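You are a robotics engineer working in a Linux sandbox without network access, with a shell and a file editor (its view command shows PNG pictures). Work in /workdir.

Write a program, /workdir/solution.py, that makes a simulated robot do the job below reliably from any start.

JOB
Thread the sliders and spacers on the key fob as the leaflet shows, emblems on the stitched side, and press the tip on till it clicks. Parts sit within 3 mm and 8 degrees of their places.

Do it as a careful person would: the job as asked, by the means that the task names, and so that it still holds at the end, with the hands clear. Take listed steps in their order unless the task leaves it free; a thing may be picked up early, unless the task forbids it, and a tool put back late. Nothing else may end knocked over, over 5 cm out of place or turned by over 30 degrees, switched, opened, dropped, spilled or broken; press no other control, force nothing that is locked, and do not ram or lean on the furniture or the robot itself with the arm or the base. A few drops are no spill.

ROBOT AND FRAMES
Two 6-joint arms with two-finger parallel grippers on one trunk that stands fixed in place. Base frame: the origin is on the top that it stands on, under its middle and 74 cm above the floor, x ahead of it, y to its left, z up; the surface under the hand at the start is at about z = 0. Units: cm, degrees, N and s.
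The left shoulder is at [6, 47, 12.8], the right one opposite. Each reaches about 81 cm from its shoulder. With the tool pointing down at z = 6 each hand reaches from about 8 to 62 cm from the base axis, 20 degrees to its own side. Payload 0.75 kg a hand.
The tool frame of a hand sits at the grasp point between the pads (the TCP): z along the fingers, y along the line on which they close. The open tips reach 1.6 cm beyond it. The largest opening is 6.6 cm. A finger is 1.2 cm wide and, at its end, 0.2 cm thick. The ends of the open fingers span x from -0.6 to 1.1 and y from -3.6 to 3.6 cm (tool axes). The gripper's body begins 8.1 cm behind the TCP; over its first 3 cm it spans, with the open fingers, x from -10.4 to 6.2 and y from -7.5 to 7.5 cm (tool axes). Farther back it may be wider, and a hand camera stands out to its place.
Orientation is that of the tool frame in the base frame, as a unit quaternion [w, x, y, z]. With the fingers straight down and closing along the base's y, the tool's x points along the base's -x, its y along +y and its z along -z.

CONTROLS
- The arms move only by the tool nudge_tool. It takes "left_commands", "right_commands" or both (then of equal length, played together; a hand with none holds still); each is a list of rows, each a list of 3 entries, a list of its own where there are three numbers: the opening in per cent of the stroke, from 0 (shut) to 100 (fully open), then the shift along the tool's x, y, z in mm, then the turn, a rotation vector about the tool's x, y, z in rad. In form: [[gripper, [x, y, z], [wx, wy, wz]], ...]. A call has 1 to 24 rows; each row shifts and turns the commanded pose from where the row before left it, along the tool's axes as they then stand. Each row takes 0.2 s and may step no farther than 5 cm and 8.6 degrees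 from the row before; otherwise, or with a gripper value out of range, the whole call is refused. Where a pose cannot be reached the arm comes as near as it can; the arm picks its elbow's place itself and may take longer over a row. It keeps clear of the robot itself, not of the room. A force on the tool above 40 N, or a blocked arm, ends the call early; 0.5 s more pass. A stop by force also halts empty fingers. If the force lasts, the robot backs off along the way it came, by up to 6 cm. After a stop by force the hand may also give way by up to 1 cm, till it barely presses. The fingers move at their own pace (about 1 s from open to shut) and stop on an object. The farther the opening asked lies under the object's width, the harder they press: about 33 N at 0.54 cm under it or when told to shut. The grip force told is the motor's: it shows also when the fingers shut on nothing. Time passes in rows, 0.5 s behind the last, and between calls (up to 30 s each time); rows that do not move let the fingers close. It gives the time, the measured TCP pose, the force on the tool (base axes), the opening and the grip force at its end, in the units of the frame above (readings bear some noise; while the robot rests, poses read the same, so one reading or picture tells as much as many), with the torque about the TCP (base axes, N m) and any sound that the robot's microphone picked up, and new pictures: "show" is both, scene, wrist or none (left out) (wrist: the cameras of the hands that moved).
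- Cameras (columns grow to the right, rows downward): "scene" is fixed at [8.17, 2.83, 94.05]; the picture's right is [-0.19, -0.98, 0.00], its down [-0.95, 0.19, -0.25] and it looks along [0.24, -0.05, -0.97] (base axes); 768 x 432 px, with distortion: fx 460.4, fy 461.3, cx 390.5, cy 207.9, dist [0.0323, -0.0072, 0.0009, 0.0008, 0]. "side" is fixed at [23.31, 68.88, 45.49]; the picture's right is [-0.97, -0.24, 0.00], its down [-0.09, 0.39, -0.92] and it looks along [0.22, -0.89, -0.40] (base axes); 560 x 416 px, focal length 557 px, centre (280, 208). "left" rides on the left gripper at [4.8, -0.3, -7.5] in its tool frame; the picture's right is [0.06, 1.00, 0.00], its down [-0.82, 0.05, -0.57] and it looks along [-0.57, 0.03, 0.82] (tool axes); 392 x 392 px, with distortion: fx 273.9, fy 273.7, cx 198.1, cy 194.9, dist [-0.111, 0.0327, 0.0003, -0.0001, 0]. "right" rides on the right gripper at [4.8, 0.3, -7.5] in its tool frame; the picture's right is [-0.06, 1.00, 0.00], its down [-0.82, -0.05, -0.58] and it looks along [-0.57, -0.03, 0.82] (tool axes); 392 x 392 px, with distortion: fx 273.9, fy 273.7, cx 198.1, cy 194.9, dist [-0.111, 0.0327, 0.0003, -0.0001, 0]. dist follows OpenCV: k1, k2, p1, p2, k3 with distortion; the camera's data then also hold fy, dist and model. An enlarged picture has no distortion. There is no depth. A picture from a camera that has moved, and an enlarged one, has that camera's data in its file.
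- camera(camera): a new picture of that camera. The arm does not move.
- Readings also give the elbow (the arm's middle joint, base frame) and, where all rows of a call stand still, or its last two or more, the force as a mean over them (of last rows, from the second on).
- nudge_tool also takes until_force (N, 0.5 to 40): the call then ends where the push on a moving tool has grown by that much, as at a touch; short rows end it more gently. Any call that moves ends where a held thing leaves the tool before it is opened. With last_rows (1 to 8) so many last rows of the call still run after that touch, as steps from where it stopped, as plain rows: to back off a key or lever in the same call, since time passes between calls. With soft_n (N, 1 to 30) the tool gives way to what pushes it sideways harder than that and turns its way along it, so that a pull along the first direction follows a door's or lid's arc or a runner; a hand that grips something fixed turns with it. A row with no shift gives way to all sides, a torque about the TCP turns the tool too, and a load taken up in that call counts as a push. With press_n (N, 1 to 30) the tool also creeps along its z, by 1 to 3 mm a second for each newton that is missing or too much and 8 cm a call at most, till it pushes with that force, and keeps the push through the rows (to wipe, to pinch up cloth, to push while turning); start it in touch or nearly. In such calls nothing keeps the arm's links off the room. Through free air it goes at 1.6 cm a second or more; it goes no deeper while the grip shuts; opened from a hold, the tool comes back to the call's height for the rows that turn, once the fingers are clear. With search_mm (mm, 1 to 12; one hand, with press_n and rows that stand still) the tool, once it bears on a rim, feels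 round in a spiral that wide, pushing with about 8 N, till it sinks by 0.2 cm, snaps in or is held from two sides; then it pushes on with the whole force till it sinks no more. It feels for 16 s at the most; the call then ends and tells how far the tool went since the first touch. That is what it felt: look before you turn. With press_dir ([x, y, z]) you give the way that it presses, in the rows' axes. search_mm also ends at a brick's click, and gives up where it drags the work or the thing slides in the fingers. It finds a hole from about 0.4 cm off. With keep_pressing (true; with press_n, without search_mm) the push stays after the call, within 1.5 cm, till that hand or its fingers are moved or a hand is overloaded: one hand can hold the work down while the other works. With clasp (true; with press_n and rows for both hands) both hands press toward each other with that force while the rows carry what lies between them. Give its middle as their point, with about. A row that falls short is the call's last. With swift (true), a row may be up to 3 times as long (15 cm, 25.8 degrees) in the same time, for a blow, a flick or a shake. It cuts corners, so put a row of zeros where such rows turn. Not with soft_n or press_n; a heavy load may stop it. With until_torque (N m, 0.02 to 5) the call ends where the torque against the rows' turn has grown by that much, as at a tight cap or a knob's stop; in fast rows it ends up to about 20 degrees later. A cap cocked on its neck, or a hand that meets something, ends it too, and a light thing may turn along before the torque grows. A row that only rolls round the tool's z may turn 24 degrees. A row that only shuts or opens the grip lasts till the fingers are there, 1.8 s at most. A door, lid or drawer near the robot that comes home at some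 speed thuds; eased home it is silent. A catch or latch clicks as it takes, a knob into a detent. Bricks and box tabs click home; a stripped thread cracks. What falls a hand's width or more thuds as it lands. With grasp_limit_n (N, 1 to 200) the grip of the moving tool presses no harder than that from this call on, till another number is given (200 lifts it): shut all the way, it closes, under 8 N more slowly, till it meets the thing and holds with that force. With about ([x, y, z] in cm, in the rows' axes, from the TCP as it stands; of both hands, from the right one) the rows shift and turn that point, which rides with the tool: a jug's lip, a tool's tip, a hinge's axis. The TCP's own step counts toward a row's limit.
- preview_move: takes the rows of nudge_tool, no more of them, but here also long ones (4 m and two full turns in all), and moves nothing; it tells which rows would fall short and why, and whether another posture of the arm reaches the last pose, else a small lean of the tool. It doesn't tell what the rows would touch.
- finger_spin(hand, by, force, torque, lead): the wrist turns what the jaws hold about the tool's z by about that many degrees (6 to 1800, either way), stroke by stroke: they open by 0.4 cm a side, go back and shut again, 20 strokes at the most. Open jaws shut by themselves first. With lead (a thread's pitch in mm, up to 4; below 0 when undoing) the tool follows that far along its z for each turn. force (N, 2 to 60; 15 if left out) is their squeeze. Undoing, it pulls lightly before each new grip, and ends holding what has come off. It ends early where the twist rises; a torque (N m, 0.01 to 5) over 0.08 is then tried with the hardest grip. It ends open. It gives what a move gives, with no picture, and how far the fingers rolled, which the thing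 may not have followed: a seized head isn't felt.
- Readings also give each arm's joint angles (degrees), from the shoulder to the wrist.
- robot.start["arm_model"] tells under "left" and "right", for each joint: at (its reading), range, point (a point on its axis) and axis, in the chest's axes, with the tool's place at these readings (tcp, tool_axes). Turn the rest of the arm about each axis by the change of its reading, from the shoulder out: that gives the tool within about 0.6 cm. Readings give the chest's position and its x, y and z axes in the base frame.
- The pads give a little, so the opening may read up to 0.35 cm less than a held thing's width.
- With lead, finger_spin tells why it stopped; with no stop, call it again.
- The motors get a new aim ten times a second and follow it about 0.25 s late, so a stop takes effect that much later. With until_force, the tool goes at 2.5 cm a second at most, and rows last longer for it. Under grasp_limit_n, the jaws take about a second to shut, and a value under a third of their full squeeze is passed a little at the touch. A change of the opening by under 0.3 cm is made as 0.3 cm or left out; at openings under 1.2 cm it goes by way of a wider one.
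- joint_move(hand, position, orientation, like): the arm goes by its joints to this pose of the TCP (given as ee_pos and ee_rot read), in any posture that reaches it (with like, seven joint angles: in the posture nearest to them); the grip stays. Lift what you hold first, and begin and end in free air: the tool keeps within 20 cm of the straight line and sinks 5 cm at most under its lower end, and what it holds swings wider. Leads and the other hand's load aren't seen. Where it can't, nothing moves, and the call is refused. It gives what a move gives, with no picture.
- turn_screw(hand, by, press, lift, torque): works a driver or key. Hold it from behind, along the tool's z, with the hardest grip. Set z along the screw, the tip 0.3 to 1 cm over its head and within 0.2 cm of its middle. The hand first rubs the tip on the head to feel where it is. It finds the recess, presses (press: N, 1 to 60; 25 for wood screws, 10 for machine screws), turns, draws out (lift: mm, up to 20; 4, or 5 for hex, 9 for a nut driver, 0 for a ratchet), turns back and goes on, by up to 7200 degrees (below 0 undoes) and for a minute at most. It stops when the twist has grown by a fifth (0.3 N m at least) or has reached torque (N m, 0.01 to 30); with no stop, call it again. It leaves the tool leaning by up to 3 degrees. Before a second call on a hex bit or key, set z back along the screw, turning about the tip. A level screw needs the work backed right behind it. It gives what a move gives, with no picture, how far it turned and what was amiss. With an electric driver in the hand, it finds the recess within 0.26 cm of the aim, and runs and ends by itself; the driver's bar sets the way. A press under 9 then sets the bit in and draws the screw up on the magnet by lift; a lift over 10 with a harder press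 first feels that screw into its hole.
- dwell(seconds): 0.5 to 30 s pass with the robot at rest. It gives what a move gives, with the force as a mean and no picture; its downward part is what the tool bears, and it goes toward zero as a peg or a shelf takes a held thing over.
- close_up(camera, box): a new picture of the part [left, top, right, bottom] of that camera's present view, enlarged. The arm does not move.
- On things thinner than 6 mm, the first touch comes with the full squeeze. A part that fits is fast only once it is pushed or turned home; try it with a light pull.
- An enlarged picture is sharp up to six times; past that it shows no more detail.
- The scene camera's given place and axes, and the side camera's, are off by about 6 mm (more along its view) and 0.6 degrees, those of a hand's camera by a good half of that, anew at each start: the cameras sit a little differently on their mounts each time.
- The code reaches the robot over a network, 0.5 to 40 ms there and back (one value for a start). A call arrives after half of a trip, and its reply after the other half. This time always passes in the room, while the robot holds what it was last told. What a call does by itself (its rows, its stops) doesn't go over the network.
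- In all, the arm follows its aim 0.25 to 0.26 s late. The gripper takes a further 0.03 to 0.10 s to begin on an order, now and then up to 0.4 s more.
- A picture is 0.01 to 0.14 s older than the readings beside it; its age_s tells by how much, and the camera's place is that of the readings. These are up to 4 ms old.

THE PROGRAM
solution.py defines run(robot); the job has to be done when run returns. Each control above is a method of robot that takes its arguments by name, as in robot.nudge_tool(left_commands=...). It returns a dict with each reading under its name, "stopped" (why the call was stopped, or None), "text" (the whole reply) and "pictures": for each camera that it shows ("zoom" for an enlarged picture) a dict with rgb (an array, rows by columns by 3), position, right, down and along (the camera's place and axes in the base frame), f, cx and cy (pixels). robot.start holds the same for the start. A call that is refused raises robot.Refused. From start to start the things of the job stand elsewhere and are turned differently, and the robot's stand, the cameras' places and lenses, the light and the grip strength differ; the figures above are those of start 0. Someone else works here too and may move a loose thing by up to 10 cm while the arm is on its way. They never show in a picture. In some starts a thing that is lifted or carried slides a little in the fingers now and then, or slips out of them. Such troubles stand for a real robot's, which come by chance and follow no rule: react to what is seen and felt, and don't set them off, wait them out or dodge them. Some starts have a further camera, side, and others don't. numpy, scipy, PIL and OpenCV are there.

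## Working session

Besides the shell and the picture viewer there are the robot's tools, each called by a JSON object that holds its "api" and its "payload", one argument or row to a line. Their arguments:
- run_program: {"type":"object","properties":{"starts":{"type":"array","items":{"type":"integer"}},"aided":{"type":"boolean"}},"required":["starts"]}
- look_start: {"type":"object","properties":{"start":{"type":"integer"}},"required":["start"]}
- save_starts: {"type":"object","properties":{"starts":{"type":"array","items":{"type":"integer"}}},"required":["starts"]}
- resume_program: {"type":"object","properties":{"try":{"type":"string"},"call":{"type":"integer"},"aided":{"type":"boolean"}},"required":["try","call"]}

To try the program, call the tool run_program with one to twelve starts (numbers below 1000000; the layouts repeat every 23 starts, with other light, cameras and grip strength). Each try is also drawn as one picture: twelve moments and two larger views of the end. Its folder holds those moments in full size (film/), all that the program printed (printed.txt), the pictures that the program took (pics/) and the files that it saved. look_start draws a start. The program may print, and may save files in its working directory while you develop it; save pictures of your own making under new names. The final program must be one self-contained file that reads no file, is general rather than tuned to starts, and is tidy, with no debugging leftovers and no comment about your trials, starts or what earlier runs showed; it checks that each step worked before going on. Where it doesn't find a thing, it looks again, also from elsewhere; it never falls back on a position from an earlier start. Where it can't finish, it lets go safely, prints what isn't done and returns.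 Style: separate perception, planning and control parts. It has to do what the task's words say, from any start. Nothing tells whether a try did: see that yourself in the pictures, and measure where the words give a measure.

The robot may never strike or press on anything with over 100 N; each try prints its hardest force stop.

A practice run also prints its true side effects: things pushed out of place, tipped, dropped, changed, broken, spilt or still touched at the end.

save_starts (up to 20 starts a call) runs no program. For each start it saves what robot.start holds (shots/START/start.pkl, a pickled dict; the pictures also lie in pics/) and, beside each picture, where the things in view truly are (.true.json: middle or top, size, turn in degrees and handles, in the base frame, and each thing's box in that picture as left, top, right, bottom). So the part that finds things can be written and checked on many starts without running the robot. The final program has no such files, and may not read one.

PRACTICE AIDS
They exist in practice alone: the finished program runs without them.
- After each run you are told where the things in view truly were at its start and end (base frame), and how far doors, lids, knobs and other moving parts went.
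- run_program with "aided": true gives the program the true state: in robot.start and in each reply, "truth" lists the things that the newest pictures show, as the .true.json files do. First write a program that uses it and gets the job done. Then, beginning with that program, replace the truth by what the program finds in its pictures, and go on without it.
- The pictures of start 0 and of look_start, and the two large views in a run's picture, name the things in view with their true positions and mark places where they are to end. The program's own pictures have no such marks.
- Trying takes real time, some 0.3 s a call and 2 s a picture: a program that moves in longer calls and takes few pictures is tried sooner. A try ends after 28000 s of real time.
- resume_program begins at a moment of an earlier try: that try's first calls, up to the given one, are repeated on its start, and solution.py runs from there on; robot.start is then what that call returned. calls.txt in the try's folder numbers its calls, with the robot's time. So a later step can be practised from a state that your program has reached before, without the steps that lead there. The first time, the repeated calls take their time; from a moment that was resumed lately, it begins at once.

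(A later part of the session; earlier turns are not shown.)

```bash
cd /workdir; ls; wc -l src/*; cat build.sh; cat src/40_planning.py
```

```text
boxfit.py
build.sh
dev
kin.py
pics
runs
shots
solution.py
src
start0
tools.py
v
   142 src/00_head.py
    68 src/10_edges.py
   229 src/11_things.py
    44 src/12_hand.py
   234 src/20_view.py
    68 src/21_survey.py
   299 src/22_parts.py
   119 src/23_tracking.py
   116 src/30_kinematics.py
   392 src/40_planning.py
   266 src/50_control.py
   171 src/55_threading.py
   385 src/60_job.py
  2533 total
#!/bin/sh
cd /workdir
if [ "$1" = final ]; then cat src/[0-9]*.py > solution.py; else cat src/[0-9]*.py dev/tail.py | sed "s/^QUICK = 0/QUICK = ${1:-0}/" > solution.py; fi
python3 -c "import ast;ast.parse(open('/workdir/solution.py').read())"


# ======================================================================== planning
#
# A hand leans about the line on which it closes. With a positive lean its camera is low. The
# station is where both arms have the most room to work on the strap's end.

LEANS = np.array([-34, -20, 0, 12, 25, 35, 45]) * DEG
THREADING_LEANS = np.array([22, 28, 36]) * DEG
HOLDING_LEANS = np.array([35, 42]) * DEG
HOVER = 3.5
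LIFT = 1.8
TRAVEL_HEIGHT = 6.8
LIFTED_FOB = Solid.around(np.vstack([FOB.corners, FOB.corners + LIFT * Z]))
STATION = np.array([31.0, -3.0])
PARKED = {LEFT: frame(DOWN, (26, 48, 22)), RIGHT: frame(DOWN, (26, -48, 22))}


def placed(poses, points):
    """Points of the tool frame at each of many poses."""
    return points @ np.swapaxes(poses[:, :3, :3], 1, 2) + poses[:, None, :3, 3]


def shortfall(value, wanted):
    return np.maximum(1 - value / wanted, 0)


def arm_solids(linkage, pose, opening):
    wrist, *_, elbow = linkage.forearm(pose)
    reach = np.linalg.norm(elbow - wrist) / 2
    forearm = box_corners((FOREARM_RADIUS, FOREARM_RADIUS, reach), reach * Z)
    return [*finger_solids(pose, opening), *(solid.at(pose) for solid in BODY_SOLIDS),
            Solid.around(forearm).at(frame(swing(Z, unit(elbow - wrist)), wrist))]


def arm_room(linkage, poses, tall):
    """How far the body of the hand and the forearm stay from tall things, at each pose."""
    body, forearm = placed(poses, BODY_POINTS), linkage.forearm(poses)
    return np.min([np.minimum(solid.distance(body).min(axis=1),
                              solid.distance(forearm).min(axis=1) - FOREARM_RADIUS)
                   for solid in tall], axis=0)


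def hand_costs(linkage, poses, openings, floor, low, tall, squeeze=0.0):
    """How awkward each pose of a hand is; infinite out of reach or in a collision.

    The fingers may pass close by the low things. The whole hand keeps well clear of the tall.
    """
    ease = linkage.ease(poses)
    costs = np.full(len(poses), np.inf)
    chosen = np.flatnonzero(ease > 0)
    if not len(chosen):
        return costs
    openings = np.broadcast_to(openings, len(poses))[chosen]
    fingers = placed(poses[chosen], FINGER_POINTS + openings[:, None, None] * FINGER_TRAVEL)
    body = placed(poses[chosen], BODY_POINTS)
    finger_room, body_room = np.full(len(chosen), 9.0), body[..., 2].min(axis=1) - floor
    for solid in low:
        near = np.flatnonzero(solid.distance(poses[chosen, :3, 3]) < 14)
        finger_room[near] = np.minimum(finger_room[near], solid.distance(fingers[near]).min(axis=1))
        body_room[near] = np.minimum(body_room[near], solid.distance(body[near]).min(axis=1))
    body_room = np.minimum(body_room, arm_room(linkage, poses[chosen], tall) - 0.8)
    for solid in tall:
        finger_room = np.minimum(finger_room, solid.distance(fingers).min(axis=1) - 0.4)
    cost = (4 * shortfall(finger_room, 0.45) + 3 * shortfall(body_room, 2.2)
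            + 2 * shortfall(ease[chosen], 15 * DEG) ** 2)
    costs[chosen] = np.where((finger_room > 0.05 - squeeze) & (body_room > 0.7), cost, np.inf)
    return costs


@dataclass
class Grasp:
    hand: str
    pose: np.ndarray
    width: float
    opening: float
    cost: float

    def relative_to(self, pose):
        return inverse(self.pose) @ pose


def lean_of(pose):
    return np.arctan2(-pose[2, 0], -pose[2, 2])


def pad_pose(closing, lean, pad):
    """The tool pose that closes along this line, leans so, and has its pad point there."""
    down = unit(closing * closing[2] - Z)
    turn = np.c_[np.cross(closing, down), closing, down] @ rotation(-lean * Y)
    return frame(turn, pad - turn @ PAD)


def grasp_pose(shape, pose, closing, lean, along=0.0, aside=0.0):
    """Where the tool is when it grasps a resting shape a little below its middle."""
    corners = transform(pose, shape.corners)
    pad = corners.mean(axis=0) if shape is not TIP else transform(pose, 0.2 * X)
    pad = pad + along * unit(np.cross(Z, closing)) + aside * closing
    pad[2] = max(pad[2] - 0.15, corners[:, 2].min() + 0.18 + 0.5 * abs(np.sin(lean)))
    return pad_pose(closing, lean, pad)


def floor_under(shape, pose):
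    return 0.0 if lies_low(shape, pose) else BOARD_TOP


def turns_to_go(kind, up):
    """How many quarter turns a part that has this side up is from lying flat, emblem up."""
    if kind.figure is None:
        return int(abs(up[2]) < 0.95)
    return 0 if up[2] > 0.95 else 2 if up[2] < -0.95 else 1


def threading_closings(kind, pose):
    """The lines along which the right hand may close, with the hole ahead and the camera behind."""
    if turns_to_go(kind, pose[2, :3]):
        return []
    across = unit(np.cross(Z, pose[:3, 0]))
    return [across] if kind.shape is TIP else [across, -across]


@dataclass
class Move:
    """A part is grasped, and let go with the tool at the release pose, to come to rest."""
    part: Part
    grasp: Grasp
    release: np.ndarray
    rest: np.ndarray
    cost: float


class Planner:
    """Chooses grasps, places and paths from what is known of the bench."""

    def __init__(self, linkages, bench):
        self.linkages, self.bench = linkages, bench

    def obstacles(self, floor, but=(), fob=True):
        """The low things that a hand above this floor has to mind."""
        bench = self.bench
        low = [part.solid for part in bench.loose if part not in but]
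        low += [FOB.solid.at(bench.fob)] if fob else []
        return low + ([bench.board_solid] if floor < BOARD_TOP else [])

    def tall(self, *more):
        known = self.bench.leaflet is not None
        return [LEAFLET.solid.at(self.bench.leaflet), *more] if known else list(more)

    def grasps(self, hand, shape, pose, closings, leans, low, tall, squeeze=0.0):
        """For each line of closing and each lean, the best grasp, if there is one."""
        found = []
        for closing in closings:
            corners = transform(pose, shape.corners)
            width = np.ptp(corners @ closing)
            spare = max(np.ptp(corners @ unit(np.cross(Z, closing))) / 2 - 0.55, 0.15)
            ways = list(itertools.product(
                (0, -spare, spare), ((0.7, 0), (0.45, 0), (0.5, -0.3), (0.5, 0.3), (0.25, 0))))
            poses = np.array([grasp_pose(shape, pose, closing, lean, along, aside)
                              for lean in leans for along, (_, aside) in ways])
            openings = np.tile([width + 2 * play for _, (play, _) in ways], len(leans))
            costs = hand_costs(self.linkages[hand], poses, openings, floor_under(shape, pose),
                               low, tall, squeeze)
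            costs += np.tile([0.8 * (along != 0) + 2 * (0.7 - play) + 1.5 * abs(aside)
                              for along, (play, aside) in ways], len(leans))
            costs[self.linkages[hand].ease(shift(z=TRAVEL_HEIGHT) @ poses) < -4 * DEG] = np.inf
            best = costs.reshape(len(leans), -1).argmin(axis=1) + len(ways) * np.arange(len(leans))
            found += [Grasp(hand, poses[i], width, openings[i], costs[i])
                      for i in best if np.isfinite(costs[i])]
        return sorted(found, key=lambda grasp: grasp.cost)

    def fob_grasp(self, fob, low):
        """How the left hand holds the fob's head, leaning away from the strap."""
        found = self.grasps(LEFT, HEAD, fob, [-unit(np.cross(Z, fob[:3, 0]))], HOLDING_LEANS,
                            low, self.tall())
        return min(found, key=lambda grasp: grasp.cost - 3 * lean_of(grasp.pose), default=None)

    def station_cost(self, fob, low):
        """How awkward it is to hold the fob up from this pose and to thread parts on it."""
        grasp = self.fob_grasp(fob, low)
        if grasp is None:
            return np.inf
        closing = unit(np.cross(Z, fob[:3, 0]))
        poses = np.array([grasp_pose(SLIDER, fob @ shift(x, 0, LIFT), closing, lean)
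                          for lean in THREADING_LEANS[[0, -1]] for x in (-3.5, 2.0)])
        holding = arm_solids(self.linkages[LEFT], shift(z=LIFT) @ grasp.pose, HEAD_WIDTH)
        costs = hand_costs(self.linkages[RIGHT], poses, WIDTH, BOARD_TOP, [], self.tall(*holding))
        return grasp.cost + costs.max()

    def fob_place(self, shunned):
        """The best clear place for the fob on the board, away from those that are shunned."""
        bench, low = self.bench, self.obstacles(BOARD_TOP, fob=False)
        places = []
        for x, y in itertools.product(np.arange(-10.5, 11, 1.5), np.arange(-26, 11, 2.0)):
            fob = bench.board @ upright((x, y, (BOARD_TOP + HEIGHT) / 2), 90 * DEG)
            body = FOB.solid.at(fob)
            if (all(body.distance(solid.corners).min() > 0.8 for solid in low)
                    and all(gap(fob, other)[0] > 3.5 for other in shunned)):
                far = np.linalg.norm(fob[:2, 3] - STATION)
                places.append((0.15 * far + 0.7 * len(self.in_the_lane(fob)), fob))
        places = sorted(places, key=lambda place: place[0])[:20]
        costs = [cost + 2 * self.station_cost(fob, low) for cost, fob in places]
        if not np.isfinite(costs).any():
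            raise Trouble("there is no other place for the fob")
        return places[np.argmin(costs)][1]

    def holding_solids(self):
        """Where the right arm may not be at a grasp, lest it meets the left one there or above."""
        grasp = self.fob_grasp(self.bench.fob, [])
        solids = arm_solids(self.linkages[LEFT], grasp.pose, HEAD_WIDTH) if grasp else []
        return [Solid.around(np.vstack([solid.corners + rise * Z for rise in (LIFT, -4)])).grown(1.2)
                for solid in solids]

    def lane(self, fob):
        """The room on the board that the fingers of both hands need about the fob."""
        return Solid.around(box_corners((11.4, 2.9, 3), (6.6, 0, 0))).at(fob)

    def in_the_lane(self, fob):
        lane = self.lane(fob)
        return [part for part in self.bench.loose if lane.distance(part.solid.corners).min() < 0]

    def threading_grasp(self, part, holding):
        """The best grasp from which the right hand can thread a part, if there is one."""
        floor = floor_under(part.kind.shape, part.pose)
        found = self.grasps(RIGHT, part.kind.shape, part.pose,
                            threading_closings(part.kind, part.pose), THREADING_LEANS,
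                            [*self.obstacles(floor, [part], fob=False), LIFTED_FOB.at(self.bench.fob)],
                            self.tall(*holding))
        for grasp in found:
            grasp.cost += 2 * abs(lean_of(grasp.pose) - THREADING_LEANS[1])
            grasp.cost += 0.1 * abs(self.linkages[RIGHT].joints(grasp.pose)[5])
        return min((grasp for grasp in found if grasp.cost < 2.5),
                   key=lambda grasp: grasp.cost, default=None)

    def any_grasps(self, part, low, squeeze=0.0):
        axes = [axis for axis in part.pose[:3, :3].T if abs(axis[2]) < 0.35]
        closings = axes + [-axis for axis in axes]
        return [grasp for hand in self.linkages
                for grasp in self.grasps(hand, part.kind.shape, part.pose, closings, LEANS,
                                         low, self.tall(), squeeze)]

    def free_spots(self, part):
        """Spots on the board with room to put a part down and take it again, and their costs."""
        bench = self.bench
        grid = itertools.product(np.arange(-11.25, 12, 2.5), np.arange(-27, 28, 2.0))
        spots = transform(bench.board, raised(np.array(list(grid)), BOARD_TOP / 2))
        room = np.full(len(spots), 9.0)
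        for other in bench.loose:
            if other is not part:
                room = np.minimum(room, np.linalg.norm((spots - other.place)[:, :2], axis=1))
        costs = 8 * shortfall(room, 4.4) + 0.03 * np.linalg.norm(spots - bench.fob[:3, 3], axis=1)
        free = (room > 3.2) & (self.lane(bench.fob).distance(spots + Z) > 1.7)
        return spots[free], costs[free]

    def next_step_costs(self, kind, rests, holding):
        """How awkward it is to go on with a part from each of these poses."""
        first = rests[0]
        poses = []
        if not turns_to_go(kind, first[2, :3]):
            hands, tall = [RIGHT], self.tall(*holding)
            poses = [grasp_pose(kind.shape, first, closing, THREADING_LEANS[1])
                     for closing in threading_closings(kind, first)]
        else:
            hands, tall = list(self.linkages), self.tall()
            level = first[:3, 2] if abs(first[2, 2]) < 0.5 else first[:3, 0]
            closing = unit(np.cross(level, Z))
            poses = [grasp_pose(kind.shape, first, closing, LEANS[-1])]
        costs = [hand_costs(self.linkages[hand], rests @ inverse(first) @ pose, WIDTH + 1.4,
                            BOARD_TOP, [], tall) for hand in hands for pose in poses]
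        return np.minimum(np.min(costs, axis=0), 6.0)

    def landings(self, part, held):
        """The ways to put down a part so held: turns to go, lean at release and lean at rest."""
        half = np.ptp(part.kind.shape.corners, axis=0) / 2
        found = []
        for up in np.vstack([np.eye(3), -np.eye(3)]):
            in_tool = held[:3, :3] @ up
            if abs(in_tool[1]) > 0.3:
                continue
            exact = np.arctan2(-in_tool[0], -in_tool[2])
            lean = np.clip(exact, LEANS[0], LEANS[-1])
            tipping = np.arctan2(np.abs(np.cross(held[1, :3], up)) @ half, np.abs(up) @ half)
            if abs(exact - lean) < 0.55 * tipping:
                found.append((turns_to_go(part.kind, up), lean, exact))
        return found

    def placement(self, part, grasp, held, holding):
        """The best place to put down a part that is held so, turned as far as helps."""
        landings = self.landings(part, held)
        spots, spot_costs = self.free_spots(part)
        if not landings or not len(spots):
            return None
        turns, lean, exact = min(landings, key=lambda way: (way[0], abs(way[1] - way[2])))
        linkage = self.linkages[grasp.hand]
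        shape = part.kind.shape

        def on_board(lean):
            tool = frame(DOWN) @ spin(Y, -lean)
            lowest = min(transform(tool @ held, shape.corners)[:, 2].min(),
                         transform(tool, FINGER_POINTS)[:, 2].min())
            return shift(*-(tool @ held)[:2, 3], -lowest) @ tool

        yaws = np.arange(0, 360, 30) * DEG
        places = np.tile([spin(Z, yaw) for yaw in yaws], (len(spots), 1, 1))
        places[:, :3, 3] = np.repeat(spots, len(yaws), axis=0)
        releases, rests = places @ on_board(lean), places @ on_board(exact) @ held
        costs = np.repeat(spot_costs, len(yaws)) + 2 * shortfall(linkage.ease(releases), 15 * DEG)
        costs += 0.15 * np.abs(linkage.joints(releases)[:, 5] - linkage.joints(grasp.pose)[5])
        costs[linkage.ease(releases) < 0] = np.inf
        far = np.linalg.norm(places[:, :2, 3] - self.linkages[RIGHT].shoulder[:2], axis=1) - 55
        chosen = np.argsort(costs + 0.5 * (turns == 0) * far.clip(0, 20))[:300]
        costs = costs[chosen] + self.next_step_costs(part.kind, rests[chosen], holding)
        costs += hand_costs(linkage, releases[chosen], grasp.width + 1.0, BOARD_TOP,
                            self.obstacles(BOARD_TOP, [part]), self.tall())
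        best = costs.argmin()
        cost = costs[best] + grasp.cost + 9 * turns + 4 * abs(exact - lean) + 0.5 * abs(lean)
        if not np.isfinite(cost):
            return None
        return Move(part, grasp, releases[chosen[best]], rests[chosen[best]], cost)

    def move(self, part):
        """A move that brings a part, or a neighbour that is in its way, nearer to being threaded."""
        floor = floor_under(part.kind.shape, part.pose)
        found = self.any_grasps(part, self.obstacles(floor, [part]))
        if not found:
            neighbours = [other for other in self.bench.loose if other is not part
                          and np.linalg.norm(other.place - part.place) < 4.5]
            for other in neighbours:
                low = self.obstacles(floor_under(other.kind.shape, other.pose), [other])
                if self.any_grasps(other, low):
                    return self.move(other)
            found = self.any_grasps(part, self.obstacles(floor, [part]), squeeze=0.4)

        def promise(grasp):
            ways = self.landings(part, grasp.relative_to(part.pose))
            return grasp.cost + min((9 * turns + 4 * abs(exact - lean) + 0.5 * abs(lean)
                                     for turns, lean, exact in ways), default=np.inf)

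        holding, best = self.holding_solids(), None
        for grasp in sorted(found, key=promise)[:16]:
            if best and promise(grasp) > best.cost - 1.0:
                break
            move = self.placement(part, grasp, grasp.relative_to(part.pose), holding)
            if move and (best is None or move.cost < best.cost):
                best = move
        return best

    def vantage(self, hand, point, distance, closings):
        """A pose from which the hand's camera looks steeply at a point that far beyond the fingers."""
        leans = np.repeat(LEANS[:5], len(closings))
        poses = np.array([pad_pose(closing, lean, point) @ shift(*-distance * SIGHT)
                          for closing, lean in zip(itertools.cycle(closings), leans)])
        costs = hand_costs(self.linkages[hand], poses, STROKE, BOARD_TOP + 3, [], self.tall())
        costs += np.abs(leans + 10 * DEG)
        return poses[costs.argmin()] if np.isfinite(costs.min()) else None

    def sweep(self, hand, start, end):
        """Poses on a straight line, turning as the joints would."""
        linkage = self.linkages[hand]
        first, last = linkage.joints(start), linkage.joints(end)
        count = int(max(gap(start, end)[0] / 3.5, np.abs(last - first).max() / (7.5 * DEG))) + 1
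        poses = []
        for share in np.arange(1, count + 1) / count:
            turn = linkage.pose(first + share * (last - first))[:3, :3]
            pad = (1 - share) * transform(start, PAD) + share * transform(end, PAD)
            poses.append(frame(turn, pad - turn @ PAD))
        return poses[:-1] + [end]

    def route(self, hand, start, end, opening, tall):
        """A path from above one pose to above another, round the tall things."""
        def aloft(pose, height):
            return shift(z=max(height - transform(pose, PAD)[2], 0)) @ pose

        linkage = self.linkages[hand]
        home = unit((linkage.shoulder - (start[:3, 3] + end[:3, 3]) / 2) * (1, 1, 0))
        best = np.inf, None
        for height, back in itertools.product((TRAVEL_HEIGHT, TRAVEL_HEIGHT + 6),
                                              (0 * X, 6 * home, -6 * X, 12 * home)):
            ends = [aloft(start, height), aloft(end, height)]
            stops = [ends[0], *(shift(*back) @ pose for pose in ends), ends[1]]
            across = [pose for pair in zip(stops, stops[1:]) if gap(*pair) > (1e-6, 1e-6)
                      for pose in self.sweep(hand, *pair)]
            poses = np.array([ends[0], *across])
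            fingers = placed(poses, FINGER_POINTS + opening * FINGER_TRAVEL)
            room = np.min([arm_room(linkage, poses, tall),
                           *(solid.distance(fingers).min(axis=1) for solid in tall)], axis=0)
            cost = shortfall(room.min(), np.clip(min(room[0], room[-1]), 0.5, 3.0))
            cost += 10 * max(min(linkage.ease(poses[[0, -1]]).min(), 0) - linkage.ease(poses).min(), 0)
            if cost < best[0] - 0.1:
                best = cost, list(poses)
            if cost < 0.15:
                break
        return best[1]
```

```bash
cd /workdir; cat src/00_head.py src/11_things.py src/12_hand.py src/30_kinematics.py
```

```text
"""Threads the sliders and spacers on the key fob and presses the tip on.

The left hand holds the fob up by its head while the right hand threads one part after the
other. Parts that lie out of reach or the wrong way up are first laid out on the board. All
poses come from edge models fitted to the pictures, and the same fits calibrate the arms.

Parts of this file: geometry, things, perception, kinematics, planning, control, the job.
Units are cm and radians. A pose is a 4 x 4 matrix.
"""

import itertools
from collections import Counter
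from dataclasses import dataclass, field
from functools import cached_property

import cv2
import numpy as np
from numpy.lib.stride_tricks import sliding_window_view
from scipy.optimize import least_squares, linear_sum_assignment
from scipy.spatial import ConvexHull
from scipy.spatial.transform import Rotation

DEG = np.pi / 180
X, Y, Z = np.eye(3)
LEFT, RIGHT = "left", "right"


class Trouble(Exception):
    """A step did not work."""


# ======================================================================== geometry

def unit(v):
    return v / np.maximum(np.linalg.norm(v, axis=-1, keepdims=True), 1e-12)


def rotation(vector):
    return cv2.Rodrigues(np.asarray(vector, float))[0]


def rotation_vector(matrix):
    return Rotation.from_matrix(matrix).as_rotvec()


def frame(turn=None, place=(0, 0, 0)):
    pose = np.eye(4)
    if turn is not None:
        pose[:3, :3] = turn
    pose[:3, 3] = place
    return pose


def shift(x=0.0, y=0.0, z=0.0):
    return frame(place=(x, y, z))


def spin(axis, angle):
    return frame(rotation(axis * angle))


def inverse(pose):
    return frame(pose[:3, :3].T, -pose[:3, :3].T @ pose[:3, 3])


def transform(pose, points):
    return np.asarray(points) @ pose[:3, :3].T + pose[:3, 3]


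def nudged(pose, twist):
    """The pose shifted by twist[:3] and turned about its origin by twist[3:], in the outer axes."""
    return frame(rotation(twist[3:]) @ pose[:3, :3], pose[:3, 3] + twist[:3])


def twist_between(start, end):
    return np.r_[end[:3, 3] - start[:3, 3], rotation_vector(end[:3, :3] @ start[:3, :3].T)]


def lever(pivot, point):
    """The matrix that takes a twist about a pivot to the same motion as a twist about a point."""
    matrix = np.eye(6)
    matrix[:3, 3:] = np.cross(np.eye(3), point - pivot).T
    return matrix


def covariance(doubt, pivot=0 * X, point=0 * X):
    """The covariance, at a point, of a twist about a pivot that has these standard deviations."""
    bearing = lever(pivot, point) * doubt
    return bearing @ bearing.T


def gap(one, other):
    """Distance and angle between two poses."""
    twist = twist_between(one, other)
    return np.linalg.norm(twist[:3]), np.linalg.norm(twist[3:])


def heading(direction):
    return np.arctan2(direction[1], direction[0])


def swing(start, end):
    """The smallest rotation that takes one direction to another."""
    axis = np.cross(start, end)
    return rotation(unit(axis) * np.arctan2(np.linalg.norm(axis), start @ end))


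def box_corners(half, centre=(0, 0, 0)):
    return np.array(list(itertools.product((-1, 1), repeat=3))) * half + centre


@dataclass
class Solid:
    """A convex body, given by its corners and the planes of its faces."""
    corners: np.ndarray
    normals: np.ndarray
    offsets: np.ndarray

    @classmethod
    def around(cls, corners):
        planes = np.unique(ConvexHull(corners).equations.round(5), axis=0)
        return cls(np.asarray(corners, float), planes[:, :3], planes[:, 3])

    def at(self, pose):
        normals = self.normals @ pose[:3, :3].T
        return Solid(transform(pose, self.corners), normals, self.offsets - normals @ pose[:3, 3])

    def grown(self, margin):
        return Solid(self.corners, self.normals, self.offsets - margin)

    def distance(self, points):
        """A lower bound of the distance of points from the body, negative inside it."""
        return (points @ self.normals.T + self.offsets).max(axis=-1)

    def hides(self, points, eye):
        """Whether the lines of sight from the eye to the points pass through the body."""
        start = self.normals @ eye + self.offsets
        approach = (eye - points) @ self.normals.T
        crossing = start / np.where(np.abs(approach) < 1e-9, 1e-9, approach)
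        enter = np.where(approach > -1e-9, crossing, 0).max(axis=1)
        leave = np.where(approach > -1e-9, 1, crossing).min(axis=1)
        return np.maximum(enter, 0) < np.minimum(leave, 1)


def rectangle(length, width):
    return section(0, length, width)[:, 1:]


def moved(lines, pose):
    turn = pose[:3, :3]
    return [(transform(pose, start), transform(pose, end), turn @ one, turn @ other, bevel, weight)
            for start, end, one, other, bevel, weight in lines]


def raised(figure, height):
    return np.c_[figure, np.full(len(figure), height)]


@dataclass(eq=False)
class Shape:
    """A model: its lines, the corners of its body, how closely its edges are sampled, and the
    solids within it that hide some of them."""
    lines: list
    corners: np.ndarray = None
    step: float = 0.06
    inside: list = ()

    @cached_property
    def fine(self):
        return Edges.along(self.lines, self.step, self.inside)

    @cached_property
    def coarse(self):
        return Edges.along(self.lines, 3.5 * self.step, self.inside)

    @cached_property
    def solid(self):
        return Solid.around(self.corners)


WIDTH, HEIGHT = 2.3, 1.1
STRAP_LENGTH, HEAD_LENGTH, HEAD_WIDTH, FOB_LENGTH = 11.5, 2.6, 2.2, 17.8
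BARE_END = 1.25
BOARD_SIZE = np.array([28.0, 60.0, 1.4])
BOARD_TOP = BOARD_SIZE[2]


def mouth(x):
    return drawn(section(x, 1.86, 0.55), np.sign(x) * X, 0.9, 0.05)


def tube(length):
    """Parts have their hole along x, their width along y and their emblem toward z."""
    body = lofted([(-length / 2, WIDTH, HEIGHT), (length / 2, WIDTH, HEIGHT)], 0.06)
    return Shape(body + mouth(-length / 2) + mouth(length / 2),
                 box_corners((length / 2, WIDTH / 2, HEIGHT / 2)))


def tip_shape():
    """The tip has its mouth toward x."""
    cap = [(-1.06, 1.52, 0.92), (-0.55, 2.33, 1.135), (0.01, 2.33, 1.135)]
    sleeve = [(0.01, 2.26, 1.085), (1.06, 2.26, 1.085)]
    return Shape(lofted(cap) + lofted(sleeve, 0.07, (False, True)) + mouth(1.06),
                 corners_of([*cap[:2], sleeve[1]]))


def leaflet_shape():
    """The leaflet stands on its origin and leans back toward x."""
    page = [(0, -21, 0), (0, 21, 0), (13.5, 21, 26.5), (13.5, -21, 26.5)]
    lines = drawn(page, unit(np.array([-26.5, 0, 13.5])))
    return Shape(lines[:2] + lines[3:], np.array(page + [(19.3, -21, 0), (19.3, 21, 0)]), 0.4)


SLIDER, SPACER, TIP = tube(1.4), tube(0.8), tip_shape()

# The fob has its origin at the end of the strap, x toward the head and the stitches toward z.
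STRAP_SECTIONS = [(0, 1.5, 0.26), (0.41, 1.8, 0.5), (STRAP_LENGTH, 1.8, 0.5)]
HEAD_SECTIONS = [(x, HEAD_WIDTH, HEIGHT) for x in (STRAP_LENGTH, STRAP_LENGTH + HEAD_LENGTH)]
STITCH_LINES = [(np.array([0.95, y, 0.27]), np.array([11.25, y, 0.27]), Z, Z, 0.0, 0.5)
                for y in (-0.64, -0.56, 0.56, 0.64)]
RING_LINES = [line for radius in (1.33, 1.57)
              for line in drawn(raised(star(12, radius, radius) + (16.08, 0), 0), Z, 0.3)]
NOSE_LINES = lofted([*STRAP_SECTIONS[:2], (0.6, 1.8, 0.5)], 0, (True, False))
STRAP = Shape(lofted(STRAP_SECTIONS, 0, (True, False)), corners_of(STRAP_SECTIONS))
HEAD = Shape(lofted(HEAD_SECTIONS, 0.06), corners_of(HEAD_SECTIONS))
ENDS = Shape(NOSE_LINES + HEAD.lines + RING_LINES)
FOB = Shape(STRAP.lines + STITCH_LINES + HEAD.lines + RING_LINES,
            corners_of([(0, WIDTH, HEIGHT), HEAD_SECTIONS[1], (FOB_LENGTH, 3.3, HEIGHT)]),
            inside=[STRAP.solid.grown(-0.04), HEAD.solid.grown(-0.1)])
FOB_SURROUNDINGS = box_corners((10, 2.3, 0.8), 8.5 * X)
BOARD = Shape(lofted([(side * BOARD_SIZE[0] / 2, *BOARD_SIZE[1:]) for side in (-1, 1)]),
              box_corners(BOARD_SIZE / 2), 0.4)
LEAFLET = leaflet_shape()


@dataclass(eq=False)
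class Kind:
    """A kind of part. Its hue is in degrees, and None for white and silver."""
    name: str
    shape: Shape
    hue: float = None
    figure: np.ndarray = None

    @cached_property
    def emblem(self):
        return Shape(drawn(raised(self.figure, HEIGHT / 2 + 0.05), Z), step=0.04)

    @cached_property
    def model(self):
        if self.figure is None:
            return self.shape
        return Shape(self.shape.lines + self.emblem.lines, self.shape.corners)

    @property
    def length(self):
        return np.ptp(self.shape.corners[:, 0])

    def alike(self, pose, wanted):
        """Of the poses in which the body looks as it does in this one, the nearest to another."""
        axes = (0 * X, X) if self.shape is TIP else (0 * X, X, Y, Z)
        return min((pose @ spin(axis, np.pi) for axis in axes), key=lambda p: gap(p, wanted)[1])


BLUE = Kind("blue slider", SLIDER, 220, star(6, 0.59, 0.31))
WHITE = Kind("white slider", SLIDER, None, rectangle(0.42, 1.6))
RED = Kind("red slider", SLIDER, 355, star(4, 0.625, 0.21))
YELLOW = Kind("yellow slider", SLIDER, 48, star(10, 0.41, 0.41))
GREEN = Kind("green slider", SLIDER, 145, star(2, 0.46, 0.825))
BRASS = Kind("brass spacer", SPACER, 44)
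SILVER = Kind("silver tip", TIP)
LEAFLET_ORDER = [BLUE, BRASS, WHITE, BRASS, RED, BRASS, YELLOW, BRASS, GREEN, SILVER]


@dataclass(eq=False)
class Part:
    """A part, the evidence that its emblem is toward z, and by how many cm its place is in doubt."""
    kind: Kind
    pose: np.ndarray
    evidence: float = 0.0
    doubt: float = 0.1

    @property
    def place(self):
        return self.pose[:3, 3]

    @property
    def solid(self):
        return self.kind.shape.solid.at(self.pose)

    def weigh(self, evidence):
        self.evidence += evidence
        if self.evidence < 0:
            self.pose, self.evidence = self.pose @ spin(X, np.pi), -self.evidence


def stack_shape(parts):
    """Parts on the strap as one shape, in the fob's frame."""
    corners = np.vstack([part.solid.corners for part in parts])
    lines = [line for part in parts for line in moved(part.kind.model.lines, part.pose)]
    return Shape(lines, corners, inside=[Solid.around(corners).grown(-0.1), *FOB.inside])


@dataclass(frozen=True)
class Load:
    """What is on the strap: a bare end, the newest part, a gap, and the others packed together."""
    kinds: tuple = ()
    bare: float = STRAP_LENGTH
    gap: float = 0.0

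    @cached_property
    def parts(self):
        ends = self.bare + np.cumsum([kind.length for kind in self.kinds[::-1]])[::-1]
        ends[:-1] += self.gap
        return [Part(kind, shift(end - kind.length / 2)) for kind, end in zip(self.kinds, ends)]

    @cached_property
    def fob(self):
        """The shape of the fob with this load."""
        if not self.kinds:
            return FOB
        stack = stack_shape(self.parts)
        return Shape(FOB.lines + stack.lines, FOB.corners, inside=stack.inside)

    @property
    def variants(self):
        """This load, and as it would be with a part less or with the next one."""
        count, loads = len(self.kinds), [self]
        if count:
            loads.append(Load(self.kinds[:-1], self.bare + self.kinds[-1].length + self.gap))
        for kind in LEAFLET_ORDER[count:count + 1]:
            loads.append(Load((*self.kinds, kind), min(self.bare - kind.length, BARE_END)))
        return loads

    def pushed(self, depth):
        """The load once something has come this far onto the strap."""
        way = max(depth - self.bare, 0)
        return Load(self.kinds, self.bare + way, max(self.gap - way, 0)) if way else self


@dataclass
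class Bench:
    """What is known of the things on the table. The fob's pose is that in which it rests."""
    board: np.ndarray = None
    leaflet: np.ndarray = None
    fob: np.ndarray = None
    loose: list = field(default_factory=list)
    load: Load = Load()

    @property
    def board_solid(self):
        return BOARD.solid.at(self.board)

    def beyond_board(self, points):
        """How far points lie outside of the board, seen from above; negative over it."""
        local = transform(inverse(self.board), points)
        return (np.abs(local[..., :2]) - BOARD_SIZE[:2] / 2).max(axis=-1)

    def nearest_rim(self, point):
        """A pose on the board's nearest top edge, with x pointing off the board and z up."""
        local = transform(inverse(self.board), point)
        axis = np.argmax(np.abs(local[:2]) - BOARD_SIZE[:2] / 2)
        outward = np.eye(3)[axis] * np.sign(local[axis])
        local[axis], local[2] = outward[axis] * BOARD_SIZE[axis] / 2, BOARD_TOP / 2
        return self.board @ frame(rotation(Z * heading(outward)), local)

    def shape(self):
        """The fob and the loose parts as one shape, in the fob's frame."""
        fob = self.load.fob
        lines = [line for part in self.loose
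                 for line in moved(part.kind.shape.lines, inverse(self.fob) @ part.pose)]
        return Shape(fob.lines + lines, step=0.1, inside=fob.inside)


# The hand, in the tool frame. PAD is the middle of the line on which the finger ends bear, and
# SIGHT is the direction in which the hand's camera sees it.
STROKE = 6.6
PAD = np.array([0.285, 0.0, 1.6])
SIGHT = unit(PAD - (4.8, 0, -7.5))
DOWN = np.diag([-1.0, 1.0, -1.0])
BODY_BOXES = [((3.2, 7.5, 1.6), (0, 0, -9.3)), ((1.5, 2.0, 1.5), (4.8, 0, -8.6)),
              ((4.1, 2.3, 2.2), (-7, 0, -11.3)), ((3.5, 3.5, 6.0), (0, 0, -16.5))]
BODY_SOLIDS = [Solid.around(box_corners(*box)) for box in BODY_BOXES]
BODY_POINTS = np.vstack([
    np.array(list(itertools.product(*(np.linspace(-side, side, int(side / 2) + 2) for side in half))))
    + centre for half, centre in BODY_BOXES])
FOREARM_RADIUS = 4.0


def finger_points(side, backs):
    """Points on a shut finger, at these distances behind its end."""
    return np.array([(x, side * y, PAD[2] - back) for back in backs
                     for x in np.linspace(-0.22 - 0.33 * back, 0.79 + 0.3 * back, 3)
                     for y in (0.094 * back, 0.16 + 0.45 * back)])


FINGER_BACKS = (0, 0.3, 0.6, 0.9, 1.2, 1.6, 2.0, 2.6, 3.4, 4.5, 6.0)
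FINGER_POINTS = np.vstack([finger_points(side, FINGER_BACKS) for side in (-1, 1)])
FINGER_TRAVEL = np.repeat([-Y / 2, Y / 2], len(FINGER_POINTS) // 2, axis=0)
FINGER_SOLIDS = {side: Solid.around(finger_points(side, (0, 6))) for side in (-1, 1)}


def finger_solids(pose, opening):
    return [solid.at(pose @ shift(y=side * opening / 2)) for side, solid in FINGER_SOLIDS.items()]


def finger_shape(opening):
    """The edges of the fingers that stand out against the table in the hand's own camera."""
    face, lines = unit(X - Z), []
    for side in (-1, 1):
        near, far, outer, far_back, outer_back = np.array([
            (0.79, -0.01, 1.6), (-0.22, -0.01, 1.6), (0.79, 0.14, 1.6),
            (-1.37, 0.32, -1.9), (1.11, 1.275, -0.4)]) * (1, side, 1) + side * opening / 2 * Y
        lines += [(start, end, face, face, 0.0, 1.0) for start, end in
                  ((near, far), (near, outer), (far, far_back), (outer, outer_back))]
    return Shape(lines)


# ======================================================================== kinematics

class Linkage:
    """The geometry of one arm.

    Its joints are the turn of the arm's plane, the upper arm's angle from the vertical, the
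    elbow's bend, the forearm's roll, the wrist's bend and the hand's roll.
    """
    LOWEST = np.array([-120, -60, 28, -100, 14, -166]) * DEG
    HIGHEST = np.array([120, 77, 150, 100, 120, 166]) * DEG

    def __init__(self, start, hand):
        model = start["arm_model"][hand]
        shoulder, elbow, wrist = np.array(model["point"])[[1, 3, 5]]
        self.hand = hand
        self.shoulder = shoulder + start["chest position"]
        self.upper, self.fore, self.tool = np.linalg.norm(
            [elbow - shoulder, wrist - elbow, model["tcp"] - wrist], axis=1)

    def joints(self, poses):
        """The joints for one tool pose or many. Out of reach, the elbow is straight."""
        turn = poses[..., :3, :3]
        wrist = poses[..., :3, 3] - self.tool * turn[..., 2] - self.shoulder
        span = np.linalg.norm(wrist, axis=-1)
        plane = np.arctan2(wrist[..., 1], wrist[..., 0])
        slope = np.arccos(wrist[..., 2] / span)
        at_shoulder, at_wrist = (
            np.arccos(np.clip((near ** 2 + span ** 2 - far ** 2) / (2 * near * span), -1, 1))
            for near, far in ((self.upper, self.fore), (self.fore, self.upper)))
        forearm = Rotation.from_euler("ZY", np.stack([plane, slope + at_wrist], axis=-1)).as_matrix()
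        rest = np.swapaxes(forearm, -1, -2) @ turn
        return np.stack([plane, slope - at_shoulder, at_shoulder + at_wrist,
                         np.arctan2(rest[..., 1, 2], rest[..., 0, 2]),
                         np.arccos(np.clip(rest[..., 2, 2], -1, 1)),
                         np.arctan2(rest[..., 2, 1], -rest[..., 2, 0])], axis=-1)

    def pose(self, joints):
        plane, upper, elbow, roll, bend, twirl = joints
        return (frame(place=self.shoulder) @ spin(Z, plane) @ spin(Y, upper) @ shift(z=self.upper)
                @ spin(Y, elbow) @ shift(z=self.fore) @ spin(Z, roll) @ spin(Y, bend)
                @ spin(Z, twirl) @ shift(z=self.tool))

    def forearm(self, poses):
        """Points on the forearm's axis, from the wrist to the elbow, for one tool pose or many."""
        plane, upper = np.moveaxis(self.joints(poses)[..., :2], -1, 0)
        elbow = self.shoulder + self.upper * np.stack(
            [np.sin(upper) * np.cos(plane), np.sin(upper) * np.sin(plane), np.cos(upper)], axis=-1)
        return np.linspace(poses[..., :3, 3] - self.tool * poses[..., :3, 2], elbow, 7, axis=-2)

    def jacobian(self, joints):
        pose, step = self.pose(joints), 1e-4
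        return np.array([twist_between(pose, self.pose(joints + step * axis)) / step
                         for axis in np.eye(6)]).T

    def ease(self, poses):
        """How far the joints stay within their comfortable ranges; negative beyond them."""
        joints = self.joints(poses)
        return np.minimum(joints - self.LOWEST, self.HIGHEST - joints).min(axis=-1)


class Calibration:
    """A Kalman filter for the twist by which a hand truly lies off its readings.

    The twist is the sum of a fixed one, that of offsets in the joints, and a local one that
    fades as the arm moves on.
    """
    FIXED = np.repeat([1.2, 2.5 * DEG], 3)
    OFFSETS = np.array([0.4, 0.4, 0.5, 1.2, 1.2, 1.5]) * DEG
    LOCAL = np.repeat([0.18, 0.7 * DEG], 3)

    def __init__(self, linkage, reading):
        self.linkage, self.reading = linkage, reading
        self.state = np.zeros(18)
        self.spread = np.diag(np.r_[self.FIXED, self.OFFSETS, self.LOCAL] ** 2)

    def slopes(self, reading):
        return np.c_[np.eye(6), self.linkage.jacobian(self.linkage.joints(reading)), np.eye(6)]

    def fading(self, reading):
        way = np.linalg.norm(self.linkage.joints(reading) - self.linkage.joints(self.reading))
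        return np.r_[np.ones(12), np.full(6, np.exp(-way / (70 * DEG)))]

    def error(self, reading):
        return self.slopes(reading) @ (self.fading(reading) * self.state)

    def true_pose(self, reading):
        return nudged(reading, self.error(reading))

    def reading_for(self, pose):
        return nudged(pose, -self.error(nudged(pose, -self.error(pose))))

    def move_on(self, reading):
        fading = self.fading(reading)
        self.state, self.spread = fading * self.state, self.spread * np.outer(fading, fading)
        self.spread[12:, 12:] += np.diag((1 - fading[12:] ** 2) * self.LOCAL ** 2 + self.LOCAL ** 2 / 100)
        self.reading = reading

    def bearing(self, point):
        return lever(self.true_pose(self.reading)[:3, 3], point) @ self.slopes(self.reading)

    def doubt(self, point):
        """By what twist a thing at this point may seem to be off, seen from the hand."""
        bearing = self.bearing(point)
        return np.sqrt(np.diag(bearing @ self.spread @ bearing.T))

    def learn(self, found, believed, spread):
        """Takes in the fit of a thing whose believed pose has this covariance, and amends that."""
        bearing = self.bearing(believed[:3, 3])
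        weight = np.linalg.inv(bearing @ self.spread @ bearing.T + spread + found.noise)
        surprise = twist_between(found.pose, believed)
        gain = self.spread @ bearing.T @ weight
        self.state = self.state + gain @ surprise
        self.spread = self.spread - gain @ bearing @ self.spread
        return nudged(believed, -spread @ weight @ surprise)
```

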